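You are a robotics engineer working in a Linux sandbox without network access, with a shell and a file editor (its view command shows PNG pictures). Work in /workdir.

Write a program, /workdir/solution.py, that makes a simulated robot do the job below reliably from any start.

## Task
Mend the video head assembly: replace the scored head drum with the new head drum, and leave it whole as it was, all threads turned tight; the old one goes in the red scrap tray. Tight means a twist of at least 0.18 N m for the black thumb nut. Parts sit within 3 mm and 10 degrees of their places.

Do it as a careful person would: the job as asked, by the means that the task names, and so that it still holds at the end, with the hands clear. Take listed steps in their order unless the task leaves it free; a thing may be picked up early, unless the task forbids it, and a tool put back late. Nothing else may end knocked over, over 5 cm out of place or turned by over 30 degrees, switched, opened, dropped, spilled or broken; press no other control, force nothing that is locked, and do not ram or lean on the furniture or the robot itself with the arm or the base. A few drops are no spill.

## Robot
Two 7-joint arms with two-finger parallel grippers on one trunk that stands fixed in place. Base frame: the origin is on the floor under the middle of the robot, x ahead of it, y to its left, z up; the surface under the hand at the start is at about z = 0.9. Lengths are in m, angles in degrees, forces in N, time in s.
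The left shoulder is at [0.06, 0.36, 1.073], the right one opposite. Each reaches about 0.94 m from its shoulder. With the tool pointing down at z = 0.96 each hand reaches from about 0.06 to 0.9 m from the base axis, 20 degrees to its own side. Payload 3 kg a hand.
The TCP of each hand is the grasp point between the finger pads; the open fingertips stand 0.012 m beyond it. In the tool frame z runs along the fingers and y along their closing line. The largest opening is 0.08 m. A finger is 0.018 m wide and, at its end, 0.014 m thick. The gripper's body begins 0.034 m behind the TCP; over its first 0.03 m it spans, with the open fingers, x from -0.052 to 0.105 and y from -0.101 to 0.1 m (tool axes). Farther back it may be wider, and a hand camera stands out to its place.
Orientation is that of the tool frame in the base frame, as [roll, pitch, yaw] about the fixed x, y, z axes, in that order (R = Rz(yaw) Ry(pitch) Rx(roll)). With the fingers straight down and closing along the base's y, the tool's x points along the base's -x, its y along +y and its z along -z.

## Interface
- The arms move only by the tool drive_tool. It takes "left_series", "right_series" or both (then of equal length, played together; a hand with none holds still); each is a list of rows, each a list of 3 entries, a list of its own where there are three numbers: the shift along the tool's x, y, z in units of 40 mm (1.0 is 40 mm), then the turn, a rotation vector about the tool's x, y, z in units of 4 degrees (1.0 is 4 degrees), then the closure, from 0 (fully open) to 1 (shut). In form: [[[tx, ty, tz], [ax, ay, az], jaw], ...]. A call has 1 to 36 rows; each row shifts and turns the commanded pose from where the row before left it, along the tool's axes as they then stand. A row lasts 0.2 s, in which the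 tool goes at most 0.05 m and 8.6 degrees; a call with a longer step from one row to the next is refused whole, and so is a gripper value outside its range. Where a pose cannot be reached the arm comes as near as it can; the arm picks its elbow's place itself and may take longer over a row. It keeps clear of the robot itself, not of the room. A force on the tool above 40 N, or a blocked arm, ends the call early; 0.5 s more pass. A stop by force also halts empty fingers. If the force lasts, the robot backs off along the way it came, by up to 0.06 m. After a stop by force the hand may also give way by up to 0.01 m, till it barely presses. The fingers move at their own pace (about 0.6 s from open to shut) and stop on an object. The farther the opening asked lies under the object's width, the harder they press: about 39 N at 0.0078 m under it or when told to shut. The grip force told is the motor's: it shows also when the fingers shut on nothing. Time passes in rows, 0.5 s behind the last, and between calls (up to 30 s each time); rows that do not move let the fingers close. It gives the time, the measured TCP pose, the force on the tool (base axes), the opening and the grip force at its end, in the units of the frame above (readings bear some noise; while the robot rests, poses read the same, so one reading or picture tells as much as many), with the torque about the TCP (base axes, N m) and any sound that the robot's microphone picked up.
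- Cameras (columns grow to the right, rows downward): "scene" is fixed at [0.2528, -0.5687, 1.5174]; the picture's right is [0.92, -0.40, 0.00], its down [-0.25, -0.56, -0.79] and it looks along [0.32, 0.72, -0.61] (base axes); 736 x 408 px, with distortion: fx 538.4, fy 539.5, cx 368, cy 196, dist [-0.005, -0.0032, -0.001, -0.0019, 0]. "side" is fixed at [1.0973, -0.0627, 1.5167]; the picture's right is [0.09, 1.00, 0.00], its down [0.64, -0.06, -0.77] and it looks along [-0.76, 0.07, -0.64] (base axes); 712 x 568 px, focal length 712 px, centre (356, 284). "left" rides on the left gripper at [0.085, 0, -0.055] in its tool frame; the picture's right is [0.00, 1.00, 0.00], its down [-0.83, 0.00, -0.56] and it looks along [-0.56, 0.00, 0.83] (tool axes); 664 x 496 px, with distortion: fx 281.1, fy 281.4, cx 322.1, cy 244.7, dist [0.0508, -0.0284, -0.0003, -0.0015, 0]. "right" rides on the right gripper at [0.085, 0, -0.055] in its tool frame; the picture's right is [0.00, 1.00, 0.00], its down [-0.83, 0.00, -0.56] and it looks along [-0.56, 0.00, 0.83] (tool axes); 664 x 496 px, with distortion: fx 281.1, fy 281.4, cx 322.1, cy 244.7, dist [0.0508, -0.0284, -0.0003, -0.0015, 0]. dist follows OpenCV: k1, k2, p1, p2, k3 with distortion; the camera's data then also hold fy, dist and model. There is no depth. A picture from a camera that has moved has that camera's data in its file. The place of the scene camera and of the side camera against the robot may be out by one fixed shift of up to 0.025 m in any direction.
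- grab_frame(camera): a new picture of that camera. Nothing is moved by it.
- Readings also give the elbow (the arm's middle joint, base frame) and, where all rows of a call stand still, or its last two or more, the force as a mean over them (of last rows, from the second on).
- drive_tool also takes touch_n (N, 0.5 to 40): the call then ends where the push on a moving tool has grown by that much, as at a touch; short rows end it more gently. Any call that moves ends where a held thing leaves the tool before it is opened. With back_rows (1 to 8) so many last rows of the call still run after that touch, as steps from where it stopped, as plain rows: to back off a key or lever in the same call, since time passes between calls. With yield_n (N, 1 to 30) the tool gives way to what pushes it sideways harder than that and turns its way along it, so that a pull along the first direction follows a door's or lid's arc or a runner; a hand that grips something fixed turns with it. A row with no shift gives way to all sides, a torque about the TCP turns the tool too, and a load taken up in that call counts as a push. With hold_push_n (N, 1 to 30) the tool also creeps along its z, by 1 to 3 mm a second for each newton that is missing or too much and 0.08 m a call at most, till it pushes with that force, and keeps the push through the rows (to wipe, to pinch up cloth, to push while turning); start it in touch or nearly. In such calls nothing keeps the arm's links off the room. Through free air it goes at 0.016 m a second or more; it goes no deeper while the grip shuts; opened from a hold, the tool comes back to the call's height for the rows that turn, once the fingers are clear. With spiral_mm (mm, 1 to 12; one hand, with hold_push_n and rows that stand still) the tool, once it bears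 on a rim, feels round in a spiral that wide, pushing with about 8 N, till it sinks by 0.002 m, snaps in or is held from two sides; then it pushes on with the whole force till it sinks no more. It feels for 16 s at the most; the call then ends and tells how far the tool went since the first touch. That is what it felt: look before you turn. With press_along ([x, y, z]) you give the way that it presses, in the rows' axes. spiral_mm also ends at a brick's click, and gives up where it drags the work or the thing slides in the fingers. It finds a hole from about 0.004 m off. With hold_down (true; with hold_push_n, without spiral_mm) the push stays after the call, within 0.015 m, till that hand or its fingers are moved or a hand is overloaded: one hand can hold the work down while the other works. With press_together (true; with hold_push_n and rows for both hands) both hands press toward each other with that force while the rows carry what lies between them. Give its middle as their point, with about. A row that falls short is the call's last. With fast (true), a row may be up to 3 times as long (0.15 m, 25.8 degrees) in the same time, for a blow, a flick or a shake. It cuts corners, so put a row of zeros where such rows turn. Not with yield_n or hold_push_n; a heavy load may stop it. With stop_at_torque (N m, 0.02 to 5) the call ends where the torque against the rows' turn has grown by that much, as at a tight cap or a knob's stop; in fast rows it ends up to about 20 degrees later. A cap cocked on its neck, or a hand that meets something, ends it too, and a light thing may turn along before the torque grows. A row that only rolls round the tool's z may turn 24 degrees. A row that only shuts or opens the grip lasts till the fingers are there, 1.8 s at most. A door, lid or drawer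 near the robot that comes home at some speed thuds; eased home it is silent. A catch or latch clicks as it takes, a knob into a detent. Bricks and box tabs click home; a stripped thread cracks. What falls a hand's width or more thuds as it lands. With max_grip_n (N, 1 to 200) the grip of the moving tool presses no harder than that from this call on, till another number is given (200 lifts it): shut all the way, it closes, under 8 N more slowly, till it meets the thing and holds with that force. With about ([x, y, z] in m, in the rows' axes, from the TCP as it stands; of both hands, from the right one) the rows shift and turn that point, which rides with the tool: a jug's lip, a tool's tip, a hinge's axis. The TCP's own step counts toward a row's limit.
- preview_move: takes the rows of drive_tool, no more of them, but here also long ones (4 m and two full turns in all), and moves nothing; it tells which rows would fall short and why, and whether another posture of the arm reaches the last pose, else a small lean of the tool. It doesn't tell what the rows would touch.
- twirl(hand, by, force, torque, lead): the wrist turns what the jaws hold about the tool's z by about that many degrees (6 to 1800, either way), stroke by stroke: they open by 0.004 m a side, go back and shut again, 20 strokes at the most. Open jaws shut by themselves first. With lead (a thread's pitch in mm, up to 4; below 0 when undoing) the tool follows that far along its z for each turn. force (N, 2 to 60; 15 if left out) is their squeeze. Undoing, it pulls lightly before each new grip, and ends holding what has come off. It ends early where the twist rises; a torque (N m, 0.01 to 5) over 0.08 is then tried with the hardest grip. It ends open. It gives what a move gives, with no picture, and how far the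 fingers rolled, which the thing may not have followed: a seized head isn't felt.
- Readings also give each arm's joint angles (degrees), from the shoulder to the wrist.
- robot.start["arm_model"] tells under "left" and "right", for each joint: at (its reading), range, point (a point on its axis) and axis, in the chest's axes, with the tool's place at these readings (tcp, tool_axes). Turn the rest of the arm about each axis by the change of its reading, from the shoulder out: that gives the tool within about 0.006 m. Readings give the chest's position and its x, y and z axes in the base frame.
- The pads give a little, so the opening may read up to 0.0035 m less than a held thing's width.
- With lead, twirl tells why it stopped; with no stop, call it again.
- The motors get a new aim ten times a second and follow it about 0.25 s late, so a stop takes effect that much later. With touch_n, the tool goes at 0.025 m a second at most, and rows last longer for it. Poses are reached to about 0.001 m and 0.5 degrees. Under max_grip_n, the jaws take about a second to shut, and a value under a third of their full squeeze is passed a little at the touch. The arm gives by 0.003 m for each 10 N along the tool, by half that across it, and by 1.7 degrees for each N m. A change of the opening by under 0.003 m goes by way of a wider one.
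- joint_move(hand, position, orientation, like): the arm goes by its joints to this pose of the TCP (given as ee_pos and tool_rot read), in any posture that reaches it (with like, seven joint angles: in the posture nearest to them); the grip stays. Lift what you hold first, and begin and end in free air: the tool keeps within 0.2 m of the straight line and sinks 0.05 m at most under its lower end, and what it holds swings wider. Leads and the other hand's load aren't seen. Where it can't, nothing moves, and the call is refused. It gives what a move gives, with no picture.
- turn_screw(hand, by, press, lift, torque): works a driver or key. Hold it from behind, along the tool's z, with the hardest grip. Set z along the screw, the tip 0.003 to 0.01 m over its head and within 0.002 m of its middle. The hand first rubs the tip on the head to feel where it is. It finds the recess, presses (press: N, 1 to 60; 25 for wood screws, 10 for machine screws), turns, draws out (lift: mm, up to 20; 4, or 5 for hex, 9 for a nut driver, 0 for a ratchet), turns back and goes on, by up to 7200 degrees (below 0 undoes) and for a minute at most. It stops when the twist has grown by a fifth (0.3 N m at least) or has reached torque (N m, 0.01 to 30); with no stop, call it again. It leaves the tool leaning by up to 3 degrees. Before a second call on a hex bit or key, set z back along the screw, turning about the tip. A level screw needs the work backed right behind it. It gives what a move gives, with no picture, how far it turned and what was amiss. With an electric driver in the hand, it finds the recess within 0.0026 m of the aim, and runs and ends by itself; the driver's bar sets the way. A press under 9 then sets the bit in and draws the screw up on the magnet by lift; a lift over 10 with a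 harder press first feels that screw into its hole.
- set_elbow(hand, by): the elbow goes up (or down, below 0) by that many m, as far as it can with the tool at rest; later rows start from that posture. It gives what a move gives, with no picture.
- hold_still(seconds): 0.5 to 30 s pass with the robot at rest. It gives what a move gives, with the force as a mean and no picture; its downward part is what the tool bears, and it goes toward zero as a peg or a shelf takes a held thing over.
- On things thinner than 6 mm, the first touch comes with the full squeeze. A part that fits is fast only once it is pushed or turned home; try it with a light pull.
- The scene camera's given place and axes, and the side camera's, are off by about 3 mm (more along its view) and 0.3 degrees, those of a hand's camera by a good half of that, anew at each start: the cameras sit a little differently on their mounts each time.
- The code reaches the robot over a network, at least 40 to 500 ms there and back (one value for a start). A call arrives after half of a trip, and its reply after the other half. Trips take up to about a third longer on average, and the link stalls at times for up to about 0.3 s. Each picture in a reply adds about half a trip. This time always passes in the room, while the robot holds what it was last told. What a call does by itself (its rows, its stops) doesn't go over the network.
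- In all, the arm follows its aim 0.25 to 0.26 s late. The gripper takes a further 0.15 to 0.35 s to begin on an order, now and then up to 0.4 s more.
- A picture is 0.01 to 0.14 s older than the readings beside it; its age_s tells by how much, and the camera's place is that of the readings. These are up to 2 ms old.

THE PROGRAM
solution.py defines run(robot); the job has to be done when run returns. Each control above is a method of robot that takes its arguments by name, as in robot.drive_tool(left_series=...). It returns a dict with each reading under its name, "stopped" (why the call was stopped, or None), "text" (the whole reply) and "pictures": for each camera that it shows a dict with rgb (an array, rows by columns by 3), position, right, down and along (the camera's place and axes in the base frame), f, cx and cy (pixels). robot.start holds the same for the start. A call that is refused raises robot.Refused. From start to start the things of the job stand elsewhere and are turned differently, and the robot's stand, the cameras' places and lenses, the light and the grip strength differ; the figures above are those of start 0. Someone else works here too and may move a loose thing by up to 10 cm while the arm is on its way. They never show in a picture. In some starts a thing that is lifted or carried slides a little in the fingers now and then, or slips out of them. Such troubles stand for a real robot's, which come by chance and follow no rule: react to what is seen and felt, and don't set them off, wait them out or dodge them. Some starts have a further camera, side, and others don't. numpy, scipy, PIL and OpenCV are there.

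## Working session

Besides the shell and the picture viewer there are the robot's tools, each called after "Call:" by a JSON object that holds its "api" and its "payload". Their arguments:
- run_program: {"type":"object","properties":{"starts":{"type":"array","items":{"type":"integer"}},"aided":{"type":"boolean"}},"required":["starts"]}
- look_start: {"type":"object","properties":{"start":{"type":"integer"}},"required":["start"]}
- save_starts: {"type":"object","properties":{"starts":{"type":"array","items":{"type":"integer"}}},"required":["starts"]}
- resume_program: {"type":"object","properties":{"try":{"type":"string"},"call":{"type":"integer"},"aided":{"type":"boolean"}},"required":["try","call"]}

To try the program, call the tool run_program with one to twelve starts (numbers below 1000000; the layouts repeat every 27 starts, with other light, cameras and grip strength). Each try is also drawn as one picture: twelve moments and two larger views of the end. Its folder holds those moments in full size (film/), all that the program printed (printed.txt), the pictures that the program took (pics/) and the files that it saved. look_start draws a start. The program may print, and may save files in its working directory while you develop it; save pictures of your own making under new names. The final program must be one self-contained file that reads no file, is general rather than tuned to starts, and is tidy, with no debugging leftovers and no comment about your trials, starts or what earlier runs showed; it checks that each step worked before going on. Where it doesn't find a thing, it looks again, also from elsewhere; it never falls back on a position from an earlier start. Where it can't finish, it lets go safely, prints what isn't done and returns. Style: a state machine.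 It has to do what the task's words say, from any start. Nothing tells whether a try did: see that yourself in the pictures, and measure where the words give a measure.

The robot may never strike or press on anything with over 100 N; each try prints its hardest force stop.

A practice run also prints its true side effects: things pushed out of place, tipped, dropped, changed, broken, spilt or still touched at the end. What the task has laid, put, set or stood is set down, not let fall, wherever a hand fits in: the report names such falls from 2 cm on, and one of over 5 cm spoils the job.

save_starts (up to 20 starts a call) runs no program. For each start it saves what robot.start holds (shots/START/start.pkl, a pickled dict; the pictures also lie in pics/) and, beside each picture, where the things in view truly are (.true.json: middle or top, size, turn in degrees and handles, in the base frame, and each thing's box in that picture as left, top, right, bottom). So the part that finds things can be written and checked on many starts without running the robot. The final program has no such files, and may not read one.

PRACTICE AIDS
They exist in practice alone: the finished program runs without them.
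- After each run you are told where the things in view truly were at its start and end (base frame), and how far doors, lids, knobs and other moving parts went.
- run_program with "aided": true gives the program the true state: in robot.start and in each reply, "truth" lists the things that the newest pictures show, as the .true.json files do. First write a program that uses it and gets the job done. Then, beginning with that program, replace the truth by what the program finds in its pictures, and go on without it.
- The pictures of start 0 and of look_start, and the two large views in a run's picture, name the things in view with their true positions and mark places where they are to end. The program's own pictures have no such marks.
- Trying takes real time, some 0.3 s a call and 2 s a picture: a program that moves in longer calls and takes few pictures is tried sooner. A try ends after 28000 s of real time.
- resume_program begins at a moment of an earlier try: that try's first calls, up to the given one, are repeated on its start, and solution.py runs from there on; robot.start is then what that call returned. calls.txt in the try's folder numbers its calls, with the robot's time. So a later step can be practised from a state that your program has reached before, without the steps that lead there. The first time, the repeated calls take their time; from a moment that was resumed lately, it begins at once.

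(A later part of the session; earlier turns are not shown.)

Call:
{"api": "run_program", "payload": {"starts": [112,113,114,115,116,117,118,119,120,121,122,123]}}

```text
start 112: the program ran to its end; ended at 1047 s after 360 calls; force stops 0; side effects: none; picture: runs/042_start112/film.png
truly, at the start (base frame, m): video head stand middle [0.743, 0.063, 0.946], turned -84.0 degrees; new head drum middle [0.865, 0.064, 0.908], turned -138.0 degrees; brass flywheel disc middle [0.744, 0.06, 0.972], turned -84.0 degrees; black thumb nut middle [0.744, 0.06, 0.985], turned -84.0 degrees; orange brush arm middle [0.741, 0.088, 0.991], turned -84.0 degrees; scored head drum middle [0.744, 0.06, 0.958], turned -84.0 degrees; red scrap tray top [0.788, -0.108, 0.904], turned -96.0 degrees; red scrap tray middle [0.788, -0.108, 0.912], turned -96.0 degrees; lens cloth middle [0.773, -0.322, 0.9]
truly, at the end (base frame, m): video head stand middle [0.743, 0.063, 0.946], turned -84.0 degrees; new head drum middle [0.744, 0.06, 0.958], turned -84.0 degrees; brass flywheel disc middle [0.744, 0.06, 0.972], turned -86.0 degrees; black thumb nut middle [0.744, 0.06, 0.985], turned -123.0 degrees; orange brush arm middle [0.74, 0.088, 0.991], turned -85.0 degrees; scored head drum middle [0.792, -0.11, 0.912], turned -3.0 degrees; red scrap tray top [0.79, -0.112, 0.904], turned -94.0 degrees; lens cloth middle [0.773, -0.322, 0.9]
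truly, parts that move: cell tester test key slides from 0 (shut) to 2 (open) mm: -0 at the start, -0 to -0 on the way, -0 at the end; media drawer slides from 0 (shut) to 360 (open) mm: 0 at the start, 0 to 0 on the way, 0 at the end; tape drawer slides from 0 (shut) to 360 (open) mm: 0 at the start, 0 to 0 on the way, 0 at the end; parcel scale tare button slides from 0 (shut) to 2 (open) mm: -0 at the start, -0 to -0 on the way, -0 at the end
Trying again: the brush arm slipped out of the fingers
Trying again: the brush arm lay askew and needs another look
Trying again: the brush arm lay askew and needs another look
Trying again: the fingers did not close on the brush arm
Trying again: the scored drum slipped out of the fingers
Trying again: the scored drum slipped out of the fingers
Trying again: the scored drum lay askew and needs another look
Trying again: the new drum has turned
Trying again: the new drum needs another grasp
The thumb nut bears 0.33 N m.
Done: the new drum is in, the nut is tight and the scored drum lies in the tray.

start 113: the program ran to its end; ended at 753 s after 234 calls; force stops 0; side effects: none; picture: runs/042_start113/film.png
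truly, at the start (base frame, m): video head stand middle [0.679, 0.196, 0.946], turned -94.0 degrees; new head drum middle [0.671, -0.009, 0.908], turned 36.0 degrees; brass flywheel disc middle [0.679, 0.193, 0.972], turned -94.0 degrees; black thumb nut middle [0.679, 0.193, 0.985], turned -94.0 degrees; orange brush arm middle [0.681, 0.221, 0.991], turned -94.0 degrees; scored head drum middle [0.679, 0.193, 0.958], turned -94.0 degrees; red scrap tray top [0.79, -0.059, 0.904], turned 70.0 degrees; lens cloth middle [0.723, -0.272, 0.9]; red scrap tray middle [0.79, -0.059, 0.912], turned 70.0 degrees
truly, at the end (base frame, m): video head stand middle [0.679, 0.196, 0.946], turned -94.0 degrees; new head drum middle [0.679, 0.192, 0.958], turned -95.0 degrees; brass flywheel disc middle [0.679, 0.193, 0.972], turned -80.0 degrees; black thumb nut middle [0.679, 0.193, 0.985], turned -164.0 degrees; orange brush arm middle [0.681, 0.221, 0.991], turned -94.0 degrees; scored head drum middle [0.79, -0.058, 0.912], turned 135.0 degrees; red scrap tray top [0.79, -0.059, 0.904], turned 70.0 degrees; lens cloth middle [0.723, -0.272, 0.9]
truly, parts that move: cell tester test key slides from 0 (shut) to 2 (open) mm: -0 at the start, -0 to -0 on the way, -0 at the end; media drawer slides from 0 (shut) to 360 (open) mm: 0 at the start, 0 to 0 on the way, 0 at the end; tape drawer slides from 0 (shut) to 360 (open) mm: 0 at the start, 0 to 0 on the way, 0 at the end; parcel scale tare button slides from 0 (shut) to 2 (open) mm: -0 at the start, -0 to -0 on the way, -0 at the end
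Trying again: the thumb nut slipped out of the fingers
Trying again: the scored drum needs another grasp
The thumb nut bears 0.30 N m.
Done: the new drum is in, the nut is tight and the scored drum lies in the tray.

start 114: the program ran to its end; ended at 736 s after 222 calls; force stops 0; side effects: none; picture: runs/042_start114/film.png
truly, at the start (base frame, m): video head stand middle [0.783, -0.065, 0.946], turned -83.0 degrees; new head drum middle [0.646, -0.039, 0.908], turned 177.0 degrees; brass flywheel disc middle [0.783, -0.067, 0.972], turned -83.0 degrees; black thumb nut middle [0.783, -0.067, 0.985], turned -83.0 degrees; orange brush arm middle [0.78, -0.039, 0.991], turned -83.0 degrees; scored head drum middle [0.783, -0.067, 0.958], turned -83.0 degrees; red scrap tray top [0.727, -0.243, 0.904], turned -89.0 degrees; lens cloth middle [0.723, -0.422, 0.9]; red scrap tray middle [0.727, -0.243, 0.912], turned -89.0 degrees; cleaning sponge middle [0.93, -0.35, 0.914], turned -90.0 degrees; tape drawer middle [0.779, -0.45, 0.775], slid to 0.0 (shut 0.0, open 0.36)
truly, at the end (base frame, m): video head stand middle [0.783, -0.065, 0.946], turned -83.0 degrees; new head drum middle [0.783, -0.068, 0.958], turned -83.0 degrees; brass flywheel disc middle [0.783, -0.068, 0.972], turned -139.0 degrees; black thumb nut middle [0.783, -0.068, 0.985], turned -23.0 degrees; orange brush arm middle [0.78, -0.039, 0.991], turned -83.0 degrees; scored head drum middle [0.726, -0.24, 0.912], turned -44.0 degrees; red scrap tray top [0.727, -0.243, 0.904], turned -89.0 degrees; lens cloth middle [0.723, -0.422, 0.9]; red scrap tray middle [0.727, -0.243, 0.912], turned -89.0 degrees
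truly, parts that move: tape drawer slides from 0 (shut) to 360 (open) mm: 0 at the start, 0 to 0 on the way, 0 at the end; media drawer slides from 0 (shut) to 360 (open) mm: 0 at the start, 0 to 0 on the way, 0 at the end; cell tester test key slides from 0 (shut) to 2 (open) mm: -0 at the start, -0 to -0 on the way, -0 at the end; parcel scale tare button slides from 0 (shut) to 2 (open) mm: -0 at the start, -0 to -0 on the way, -0 at the end
Trying again: the flywheel slipped out of the fingers
The thumb nut bears 0.30 N m.
Trying again: the brush arm slipped out of the fingers
Done: the new drum is in, the nut is tight and the scored drum lies in the tray.

start 115: the program ran to its end; ended at 700 s after 220 calls; force stops 0; side effects: none; picture: runs/042_start115/film.png
truly, at the start (base frame, m): video head stand middle [0.576, 0.052, 0.946], turned -77.0 degrees; new head drum middle [0.72, 0.012, 0.908], turned 121.0 degrees; brass flywheel disc middle [0.577, 0.049, 0.972], turned -77.0 degrees; black thumb nut middle [0.577, 0.049, 0.985], turned -77.0 degrees; orange brush arm middle [0.571, 0.077, 0.991], turned -77.0 degrees; scored head drum middle [0.577, 0.049, 0.958], turned -77.0 degrees; red scrap tray top [0.615, -0.145, 0.904], turned -71.0 degrees; lens cloth middle [0.623, -0.322, 0.9]; red scrap tray middle [0.615, -0.145, 0.912], turned -71.0 degrees; rechargeable cell middle [0.813, 0.24, 0.93], turned -90.0 degrees; cleaning sponge middle [0.83, -0.25, 0.914], turned -90.0 degrees; rechargeable cell middle [0.813, 0.29, 0.93], turned -90.0 degrees; rechargeable cell middle [0.813, 0.34, 0.93], turned -90.0 degrees; cell tester test key middle [0.817, 0.14, 0.921], slid to -0.0 (shut 0.0, open 0.002); rechargeable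 cell middle [0.847, 0.29, 0.93], turned -90.0 degrees; cell block middle [0.83, 0.29, 0.912], turned -90.0 degrees
truly, at the end (base frame, m): video head stand middle [0.576, 0.052, 0.946], turned -77.0 degrees; new head drum middle [0.577, 0.049, 0.958], turned -77.0 degrees; brass flywheel disc middle [0.576, 0.049, 0.972], turned -78.0 degrees; black thumb nut middle [0.576, 0.049, 0.985], turned 116.0 degrees; orange brush arm middle [0.57, 0.077, 0.991], turned -78.0 degrees; scored head drum middle [0.617, -0.143, 0.912], turned -166.0 degrees; red scrap tray top [0.615, -0.145, 0.904], turned -71.0 degrees; lens cloth middle [0.623, -0.322, 0.9]; camera battery middle [0.82, 0.5, 0.936], turned -90.0 degrees; tape drawer middle [0.679, -0.35, 0.775], slid to 0.0 (shut 0.0, open 0.36); red scrap tray middle [0.615, -0.145, 0.912], turned -71.0 degrees; camera battery middle [0.82, 0.43, 0.936], turned -90.0 degrees; rechargeable cell middle [0.813, 0.34, 0.93], turned -90.0 degrees
truly, parts that move: cell tester test key slides from 0 (shut) to 2 (open) mm: -0 at the start, -0 to -0 on the way, -0 at the end; media drawer slides from 0 (shut) to 360 (open) mm: 0 at the start, 0 to 0 on the way, 0 at the end; parcel scale tare button slides from 0 (shut) to 2 (open) mm: -0 at the start, -0 to -0 on the way, -0 at the end; tape drawer slides from 0 (shut) to 360 (open) mm: 0 at the start, 0 to 0 on the way, 0 at the end
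Trying again: the thumb nut slipped out of the fingers
The thumb nut bears 0.27 N m.
Done: the new drum is in, the nut is tight and the scored drum lies in the tray.

start 116: the program ran to its end; ended at 701 s after 224 calls; force stops 0; side effects: none; picture: runs/042_start116/film.png
truly, at the start (base frame, m): video head stand middle [0.706, -0.038, 0.946], turned -77.0 degrees; new head drum middle [0.655, 0.154, 0.908], turned 162.0 degrees; brass flywheel disc middle [0.707, -0.041, 0.972], turned -77.0 degrees; black thumb nut middle [0.707, -0.041, 0.985], turned -77.0 degrees; orange brush arm middle [0.7, -0.014, 0.991], turned -77.0 degrees; scored head drum middle [0.707, -0.041, 0.958], turned -77.0 degrees; red scrap tray top [0.752, -0.192, 0.904], turned -75.0 degrees; lens cloth middle [0.673, -0.372, 0.9]; rechargeable cell middle [0.863, 0.19, 0.93], turned -90.0 degrees; rechargeable cell middle [0.863, 0.24, 0.93], turned -90.0 degrees; rechargeable cell middle [0.863, 0.29, 0.93], turned -90.0 degrees; cell tester test key middle [0.867, 0.09, 0.921], slid to -0.0 (shut 0.0, open 0.002); red scrap tray middle [0.752, -0.192, 0.912], turned -75.0 degrees; cell block middle [0.88, 0.24, 0.912], turned -90.0 degrees; rechargeable cell middle [0.897, 0.24, 0.93], turned -90.0 degrees; rechargeable cell middle [0.897, 0.29, 0.93], turned -90.0 degrees
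truly, at the end (base frame, m): video head stand middle [0.706, -0.039, 0.946], turned -77.0 degrees; new head drum middle [0.706, -0.042, 0.958], turned -78.0 degrees; brass flywheel disc middle [0.707, -0.042, 0.972], turned -86.0 degrees; black thumb nut middle [0.707, -0.041, 0.985], turned -173.0 degrees; orange brush arm middle [0.701, -0.014, 0.991], turned -77.0 degrees; scored head drum middle [0.755, -0.194, 0.912], turned -140.0 degrees; red scrap tray top [0.752, -0.192, 0.904], turned -75.0 degrees; lens cloth middle [0.673, -0.372, 0.9]
truly, parts that move: cell tester test key slides from 0 (shut) to 2 (open) mm: -0 at the start, -0 to -0 on the way, -0 at the end; media drawer slides from 0 (shut) to 360 (open) mm: 0 at the start, 0 to 0 on the way, 0 at the end; label printer power switch turns from -7 (shut) to 7 (open) degrees: -7 at the start, -7 to -7 on the way, -7 at the end; tape drawer slides from 0 (shut) to 360 (open) mm: 0 at the start, 0 to 0 on the way, 0 at the end; label printer print key slides from 0 (shut) to 2 (open) mm: -0 at the start, -0 to -0 on the way, -0 at the end
The thumb nut bears 0.31 N m.
Done: the new drum is in, the nut is tight and the scored drum lies in the tray.

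start 117: the program ran to its end; ended at 774 s after 218 calls; force stops 0; side effects: none; picture: runs/042_start117/film.png
truly, at the start (base frame, m): video head stand middle [0.68, 0.02, 0.946], turned -91.0 degrees; new head drum middle [0.793, 0.178, 0.908], turned -137.0 degrees; brass flywheel disc middle [0.679, 0.017, 0.972], turned -91.0 degrees; black thumb nut middle [0.679, 0.017, 0.985], turned -91.0 degrees; orange brush arm middle [0.68, 0.046, 0.991], turned -91.0 degrees; scored head drum middle [0.679, 0.017, 0.958], turned -91.0 degrees; red scrap tray top [0.74, -0.13, 0.904], turned -170.0 degrees; lens cloth middle [0.723, -0.372, 0.9]; red scrap tray middle [0.74, -0.13, 0.912], turned -170.0 degrees; rechargeable cell middle [0.913, 0.29, 0.93], turned -90.0 degrees; rechargeable cell middle [0.913, 0.24, 0.93], turned -90.0 degrees; rechargeable cell middle [0.913, 0.19, 0.93], turned -90.0 degrees; camera battery middle [0.92, 0.38, 0.936], turned -90.0 degrees; cell block middle [0.93, 0.24, 0.912], turned -90.0 degrees; rechargeable cell middle [0.947, 0.29, 0.93], turned -90.0 degrees; rechargeable cell middle [0.947, 0.24, 0.93], turned -90.0 degrees
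truly, at the end (base frame, m): video head stand middle [0.68, 0.02, 0.946], turned -91.0 degrees; new head drum middle [0.679, 0.017, 0.958], turned -91.0 degrees; brass flywheel disc middle [0.679, 0.017, 0.972], turned 168.0 degrees; black thumb nut middle [0.68, 0.017, 0.985], turned -130.0 degrees; orange brush arm middle [0.68, 0.046, 0.991], turned -92.0 degrees; scored head drum middle [0.741, -0.13, 0.912], turned -135.0 degrees; red scrap tray top [0.74, -0.13, 0.904], turned -170.0 degrees; lens cloth middle [0.723, -0.372, 0.9]
truly, parts that move: cell tester test key slides from 0 (shut) to 2 (open) mm: -0 at the start, -0 to -0 on the way, -0 at the end; media drawer slides from 0 (shut) to 360 (open) mm: 0 at the start, 0 to 0 on the way, 0 at the end
Trying again: the new drum has turned
Trying again: the flywheel has moved
The thumb nut bears 0.28 N m.
Done: the new drum is in, the nut is tight and the scored drum lies in the tray.

start 118: the program ran to its end; ended at 672 s after 195 calls; force stops 0; side effects: none; picture: runs/042_start118/film.png
truly, at the start (base frame, m): video head stand middle [0.686, -0.013, 0.946], turned -86.0 degrees; new head drum middle [0.562, 0.058, 0.908], turned -42.0 degrees; brass flywheel disc middle [0.686, -0.016, 0.972], turned -86.0 degrees; black thumb nut middle [0.686, -0.016, 0.985], turned -86.0 degrees; orange brush arm middle [0.684, 0.012, 0.991], turned -86.0 degrees; scored head drum middle [0.686, -0.016, 0.958], turned -86.0 degrees; red scrap tray top [0.703, -0.209, 0.904], turned -91.0 degrees; rechargeable cell middle [0.813, 0.24, 0.93], turned -90.0 degrees; rechargeable cell middle [0.813, 0.29, 0.93], turned -90.0 degrees; rechargeable cell middle [0.813,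 0.19, 0.93], turned -90.0 degrees; camera battery middle [0.82, 0.38, 0.936], turned -90.0 degrees; rechargeable cell middle [0.847, 0.24, 0.93], turned -90.0 degrees; cell block middle [0.83, 0.24, 0.912], turned -90.0 degrees; rechargeable cell middle [0.847, 0.29, 0.93], turned -90.0 degrees; lens cloth middle [0.623, -0.372, 0.9]; cell tester test key middle [0.817, 0.09, 0.921], slid to -0.0 (shut 0.0, open 0.002)
truly, at the end (base frame, m): video head stand middle [0.686, -0.013, 0.946], turned -86.0 degrees; new head drum middle [0.686, -0.016, 0.958], turned -86.0 degrees; brass flywheel disc middle [0.686, -0.016, 0.972], turned -98.0 degrees; black thumb nut middle [0.686, -0.016, 0.985], turned 62.0 degrees; orange brush arm middle [0.684, 0.012, 0.991], turned -86.0 degrees; scored head drum middle [0.704, -0.211, 0.912], turned -137.0 degrees; red scrap tray top [0.703, -0.209, 0.904], turned -91.0 degrees; lens cloth middle [0.623, -0.372, 0.9]; tape drawer middle [0.679, -0.4, 0.775], slid to 0.0 (shut 0.0, open 0.36); camera battery middle [0.82, 0.45, 0.936], turned -90.0 degrees; red scrap tray middle [0.703, -0.209, 0.912], turned -91.0 degrees; camera battery middle [0.82, 0.38, 0.936], turned -90.0 degrees
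truly, parts that move: cell tester test key slides from 0 (shut) to 2 (open) mm: -0 at the start, -0 to -0 on the way, -0 at the end; media drawer slides from 0 (shut) to 360 (open) mm: 0 at the start, 0 to 0 on the way, 0 at the end; parcel scale tare button slides from 0 (shut) to 2 (open) mm: -0 at the start, -0 to -0 on the way, -0 at the end; label printer power switch turns from -7 (shut) to 7 (open) degrees: -7 at the start, -7 to -7 on the way, -7 at the end; tape drawer slides from 0 (shut) to 360 (open) mm: 0 at the start, 0 to 0 on the way, 0 at the end
The thumb nut bears 0.29 N m.
Done: the new drum is in, the nut is tight and the scored drum lies in the tray.

start 119: the program ran to its end; ended at 664 s after 201 calls; force stops 0; side effects: none; picture: runs/042_start119/film.png
truly, at the start (base frame, m): video head stand middle [0.741, 0.029, 0.946], turned -91.0 degrees; new head drum middle [0.65, 0.165, 0.908], turned -130.0 degrees; brass flywheel disc middle [0.741, 0.026, 0.972], turned -91.0 degrees; black thumb nut middle [0.741, 0.026, 0.985], turned -91.0 degrees; orange brush arm middle [0.742, 0.054, 0.991], turned -91.0 degrees; scored head drum middle [0.741, 0.026, 0.958], turned -91.0 degrees; red scrap tray top [0.723, -0.15, 0.904], turned -107.0 degrees; red scrap tray middle [0.723, -0.15, 0.912], turned -107.0 degrees; lens cloth middle [0.673, -0.322, 0.9]; cleaning sponge middle [0.88, -0.25, 0.914], turned -90.0 degrees; polarising filter middle [0.87, -0.13, 0.903], turned 0.0 degrees; lens cap middle [0.9, -0.02, 0.984], turned 0.0 degrees
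truly, at the end (base frame, m): video head stand middle [0.741, 0.029, 0.946], turned -91.0 degrees; new head drum middle [0.741, 0.026, 0.958], turned -90.0 degrees; brass flywheel disc middle [0.741, 0.026, 0.972], turned -96.0 degrees; black thumb nut middle [0.741, 0.026, 0.985], turned 50.0 degrees; orange brush arm middle [0.741, 0.054, 0.991], turned -91.0 degrees; scored head drum middle [0.722, -0.152, 0.912], turned -93.0 degrees; red scrap tray top [0.723, -0.15, 0.904], turned -107.0 degrees; lens cloth middle [0.673, -0.322, 0.9]
truly, parts that move: cell tester test key slides from 0 (shut) to 2 (open) mm: -0 at the start, -0 to -0 on the way, -0 at the end; media drawer slides from 0 (shut) to 360 (open) mm: 0 at the start, 0 to 0 on the way, 0 at the end; parcel scale tare button slides from 0 (shut) to 2 (open) mm: -0 at the start, -0 to -0 on the way, -0 at the end
The thumb nut bears 0.28 N m.
Done: the new drum is in, the nut is tight and the scored drum lies in the tray.

start 120: the program ran to its end; ended at 971 s after 330 calls; force stops 0; side effects: none; picture: runs/042_start120/film.png
truly, at the start (base frame, m): video head stand middle [0.674, 0.109, 0.946], turned -85.0 degrees; new head drum middle [0.687, -0.026, 0.908], turned -23.0 degrees; brass flywheel disc middle [0.674, 0.106, 0.972], turned -85.0 degrees; black thumb nut middle [0.674, 0.106, 0.985], turned -85.0 degrees; orange brush arm middle [0.671, 0.135, 0.991], turned -85.0 degrees; scored head drum middle [0.674, 0.106, 0.958], turned -85.0 degrees; red scrap tray top [0.791, -0.147, 0.904], turned -100.0 degrees; red scrap tray middle [0.791, -0.147, 0.912], turned -100.0 degrees; lens cloth middle [0.723, -0.322, 0.9]
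truly, at the end (base frame, m): video head stand middle [0.673, 0.109, 0.946], turned -85.0 degrees; new head drum middle [0.674, 0.107, 0.958], turned -89.0 degrees; brass flywheel disc middle [0.674, 0.106, 0.972], turned -96.0 degrees; black thumb nut middle [0.674, 0.106, 0.985], turned 45.0 degrees; orange brush arm middle [0.671, 0.135, 0.991], turned -87.0 degrees; scored head drum middle [0.793, -0.149, 0.912], turned -75.0 degrees; red scrap tray top [0.791, -0.147, 0.904], turned -100.0 degrees; lens cloth middle [0.723, -0.322, 0.9]
truly, parts that move: cell tester test key slides from 0 (shut) to 2 (open) mm: -0 at the start, -0 to -0 on the way, -0 at the end; media drawer slides from 0 (shut) to 360 (open) mm: 0 at the start, 0 to 0 on the way, 0 at the end; parcel scale tare button slides from 0 (shut) to 2 (open) mm: -0 at the start, -0 to -0 on the way, -0 at the end
Trying again: the brush arm does not come to rest there
Trying again: the new drum has turned
Trying again: the thumb nut slipped out of the fingers
Trying again: the thumb nut slipped out of the fingers
Trying again: the thumb nut lay askew and needs another look
Trying again: the thumb nut lay askew and needs another look
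The thumb nut bears 0.34 N m.
Done: the new drum is in, the nut is tight and the scored drum lies in the tray.

start 121: the program ran to its end; ended at 675 s after 192 calls; force stops 0; side effects: none; picture: runs/042_start121/film.png
truly, at the start (base frame, m): video head stand middle [0.59, 0.081, 0.946], turned -81.0 degrees; new head drum middle [0.713, 0.225, 0.908], turned -96.0 degrees; brass flywheel disc middle [0.591, 0.078, 0.972], turned -81.0 degrees; black thumb nut middle [0.591, 0.078, 0.985], turned -81.0 degrees; orange brush arm middle [0.587, 0.106, 0.991], turned -81.0 degrees; scored head drum middle [0.591, 0.078, 0.958], turned -81.0 degrees; red scrap tray top [0.654, -0.107, 0.904], turned -26.0 degrees; red scrap tray middle [0.654, -0.107, 0.912], turned -26.0 degrees; lens cloth middle [0.623, -0.322, 0.9]; cleaning sponge middle [0.83, -0.25, 0.914], turned -90.0 degrees; polarising filter middle [0.82, -0.13, 0.903], turned 0.0 degrees; lens cap middle [0.85, -0.02, 0.984], turned 0.0 degrees; camera lens middle [0.85, -0.02, 0.937], turned 0.0 degrees; rechargeable cell middle [0.813, 0.29, 0.93], turned -90.0 degrees; rechargeable cell middle [0.813, 0.34, 0.93], turned -90.0 degrees; rechargeable cell middle [0.813, 0.24, 0.93], turned -90.0 degrees
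truly, at the end (base frame, m): video head stand middle [0.59, 0.081, 0.946], turned -81.0 degrees; new head drum middle [0.591, 0.078, 0.958], turned -82.0 degrees; brass flywheel disc middle [0.591, 0.078, 0.972], turned -88.0 degrees; black thumb nut middle [0.591, 0.078, 0.985], turned 25.0 degrees; orange brush arm middle [0.586, 0.106, 0.991], turned -82.0 degrees; scored head drum middle [0.655, -0.107, 0.912], turned -121.0 degrees; red scrap tray top [0.654, -0.107, 0.904], turned -26.0 degrees; lens cloth middle [0.623, -0.322, 0.9]; tape drawer middle [0.679, -0.35, 0.775], slid to 0.0 (shut 0.0, open 0.36); camera battery middle [0.82, 0.5, 0.936], turned -90.0 degrees; camera battery middle [0.82, 0.43, 0.936], turned -90.0 degrees; rechargeable cell middle [0.813, 0.34, 0.93], turned -90.0 degrees
truly, parts that move: cell tester test key slides from 0 (shut) to 2 (open) mm: -0 at the start, -0 to -0 on the way, -0 at the end; parcel scale tare button slides from 0 (shut) to 2 (open) mm: -0 at the start, -0 to -0 on the way, -0 at the end; tape drawer slides from 0 (shut) to 360 (open) mm: 0 at the start, 0 to 0 on the way, 0 at the end
The thumb nut bears 0.35 N m.
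Done: the new drum is in, the nut is tight and the scored drum lies in the tray.

start 122: the program ran to its end; ended at 709 s after 227 calls; force stops 0; side effects: none; picture: runs/042_start122/film.png
truly, at the start (base frame, m): video head stand middle [0.734, -0.098, 0.946], turned -87.0 degrees; new head drum middle [0.785, 0.076, 0.908], turned -122.0 degrees; brass flywheel disc middle [0.734, -0.101, 0.972], turned -87.0 degrees; black thumb nut middle [0.734, -0.101, 0.985], turned -87.0 degrees; orange brush arm middle [0.732, -0.072, 0.991], turned -87.0 degrees; scored head drum middle [0.734, -0.101, 0.958], turned -87.0 degrees; red scrap tray top [0.758, -0.259, 0.904], turned -83.0 degrees; red scrap tray middle [0.758, -0.259, 0.912], turned -83.0 degrees; lens cloth middle [0.723, -0.422, 0.9]; rechargeable cell middle [0.913, 0.24, 0.93], turned -90.0 degrees; rechargeable cell middle [0.913, 0.19, 0.93], turned -90.0 degrees
truly, at the end (base frame, m): video head stand middle [0.733, -0.098, 0.946], turned -87.0 degrees; new head drum middle [0.733, -0.101, 0.958], turned -86.0 degrees; brass flywheel disc middle [0.733, -0.101, 0.972], turned -89.0 degrees; black thumb nut middle [0.733, -0.101, 0.985], turned -34.0 degrees; orange brush arm middle [0.732, -0.073, 0.991], turned -87.0 degrees; scored head drum middle [0.759, -0.26, 0.912], turned -118.0 degrees; red scrap tray top [0.758, -0.259, 0.904], turned -83.0 degrees; lens cloth middle [0.723, -0.422, 0.9]; red scrap tray middle [0.758, -0.259, 0.912], turned -83.0 degrees
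truly, parts that move: media drawer slides from 0 (shut) to 360 (open) mm: 0 at the start, 0 to 0 on the way, 0 at the end; cell tester test key slides from 0 (shut) to 2 (open) mm: -0 at the start, -0 to -0 on the way, -0 at the end; parcel scale tare button slides from 0 (shut) to 2 (open) mm: -0 at the start, -0 to -0 on the way, -0 at the end
Trying again: the new drum needs another grasp
The thumb nut bears 0.38 N m.
Trying again: the brush arm has moved
Done: the new drum is in, the nut is tight and the scored drum lies in the tray.

start 123: the program ran to its end; ended at 741 s after 225 calls; force stops 0; side effects: none; picture: runs/042_start123/film.png
truly, at the start (base frame, m): video head stand middle [0.754, 0.045, 0.946], turned -78.0 degrees; new head drum middle [0.782, 0.201, 0.908], turned 120.0 degrees; brass flywheel disc middle [0.754, 0.042, 0.972], turned -78.0 degrees; black thumb nut middle [0.754, 0.042, 0.985], turned -78.0 degrees; orange brush arm middle [0.749, 0.07, 0.991], turned -78.0 degrees; scored head drum middle [0.754, 0.042, 0.958], turned -78.0 degrees; red scrap tray top [0.742, -0.122, 0.904], turned -58.0 degrees; red scrap tray middle [0.742, -0.122, 0.912], turned -58.0 degrees; lens cloth middle [0.723, -0.322, 0.9]
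truly, at the end (base frame, m): video head stand middle [0.754, 0.045, 0.946], turned -79.0 degrees; new head drum middle [0.755, 0.042, 0.958], turned -78.0 degrees; brass flywheel disc middle [0.754, 0.041, 0.972], turned -85.0 degrees; black thumb nut middle [0.754, 0.042, 0.985], turned 59.0 degrees; orange brush arm middle [0.749, 0.07, 0.991], turned -78.0 degrees; scored head drum middle [0.744, -0.123, 0.912], turned 171.0 degrees; red scrap tray top [0.742, -0.122, 0.904], turned -58.0 degrees; lens cloth middle [0.723, -0.322, 0.9]
truly, parts that move: cell tester test key slides from 0 (shut) to 2 (open) mm: -0 at the start, -0 to -0 on the way, -0 at the end; media drawer slides from 0 (shut) to 360 (open) mm: 0 at the start, 0 to 0 on the way, 0 at the end; tape drawer slides from 0 (shut) to 360 (open) mm: 0 at the start, 0 to 0 on the way, 0 at the end; parcel scale tare button slides from 0 (shut) to 2 (open) mm: -0 at the start, -0 to -0 on the way, -0 at the end
Trying again: the scored drum needs another grasp
Trying again: the new drum has turned
The thumb nut bears 0.27 N m.
Done: the new drum is in, the nut is tight and the scored drum lies in the tray.
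```

```bash
cd /workdir && sed -n 14,40p runs/042_start120/calls.txt | tr '\n' ';'; echo; ls runs/042_start120/pics | grep png | head -20; cat runs/042_start120/printed.txt
```

```text
14 29.9 s drive_tool;15 31.4 s drive_tool;16 31.5 s grab_frame;17 32.6 s drive_tool;18 34.9 s drive_tool;19 35.7 s drive_tool;20 36.6 s drive_tool;21 38.2 s drive_tool;22 40.6 s drive_tool;23 43.6 s drive_tool;24 43.7 s grab_frame;25 46.6 s drive_tool;26 47.9 s drive_tool;27 50.6 s drive_tool;28 50.8 s grab_frame;29 53.4 s drive_tool;30 54.2 s drive_tool;31 56.5 s drive_tool;32 58.3 s drive_tool;33 59.6 s drive_tool;34 61.0 s drive_tool;35 61.2 s grab_frame;36 62.6 s drive_tool;37 66.7 s drive_tool;38 66.9 s grab_frame;39 68.0 s drive_tool;40 70.0 s drive_tool;
000_left.png
000_right.png
000_scene.png
000_side.png
002_left.png
003_right.png
005_left.png
006_right.png
010_left.png
013_left.png
015_left.png
019_left.png
029_left.png
034_left.png
042_left.png
046_left.png
068_left.png
076_left.png
080_left.png
092_left.png
Trying again: the brush arm does not come to rest there
Trying again: the new drum has turned
Trying again: the thumb nut slipped out of the fingers
Trying again: the thumb nut slipped out of the fingers
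Trying again: the thumb nut lay askew and needs another look
Trying again: the thumb nut lay askew and needs another look
The thumb nut bears 0.34 N m.
Done: the new drum is in, the nut is tight and the scored drum lies in the tray.
```

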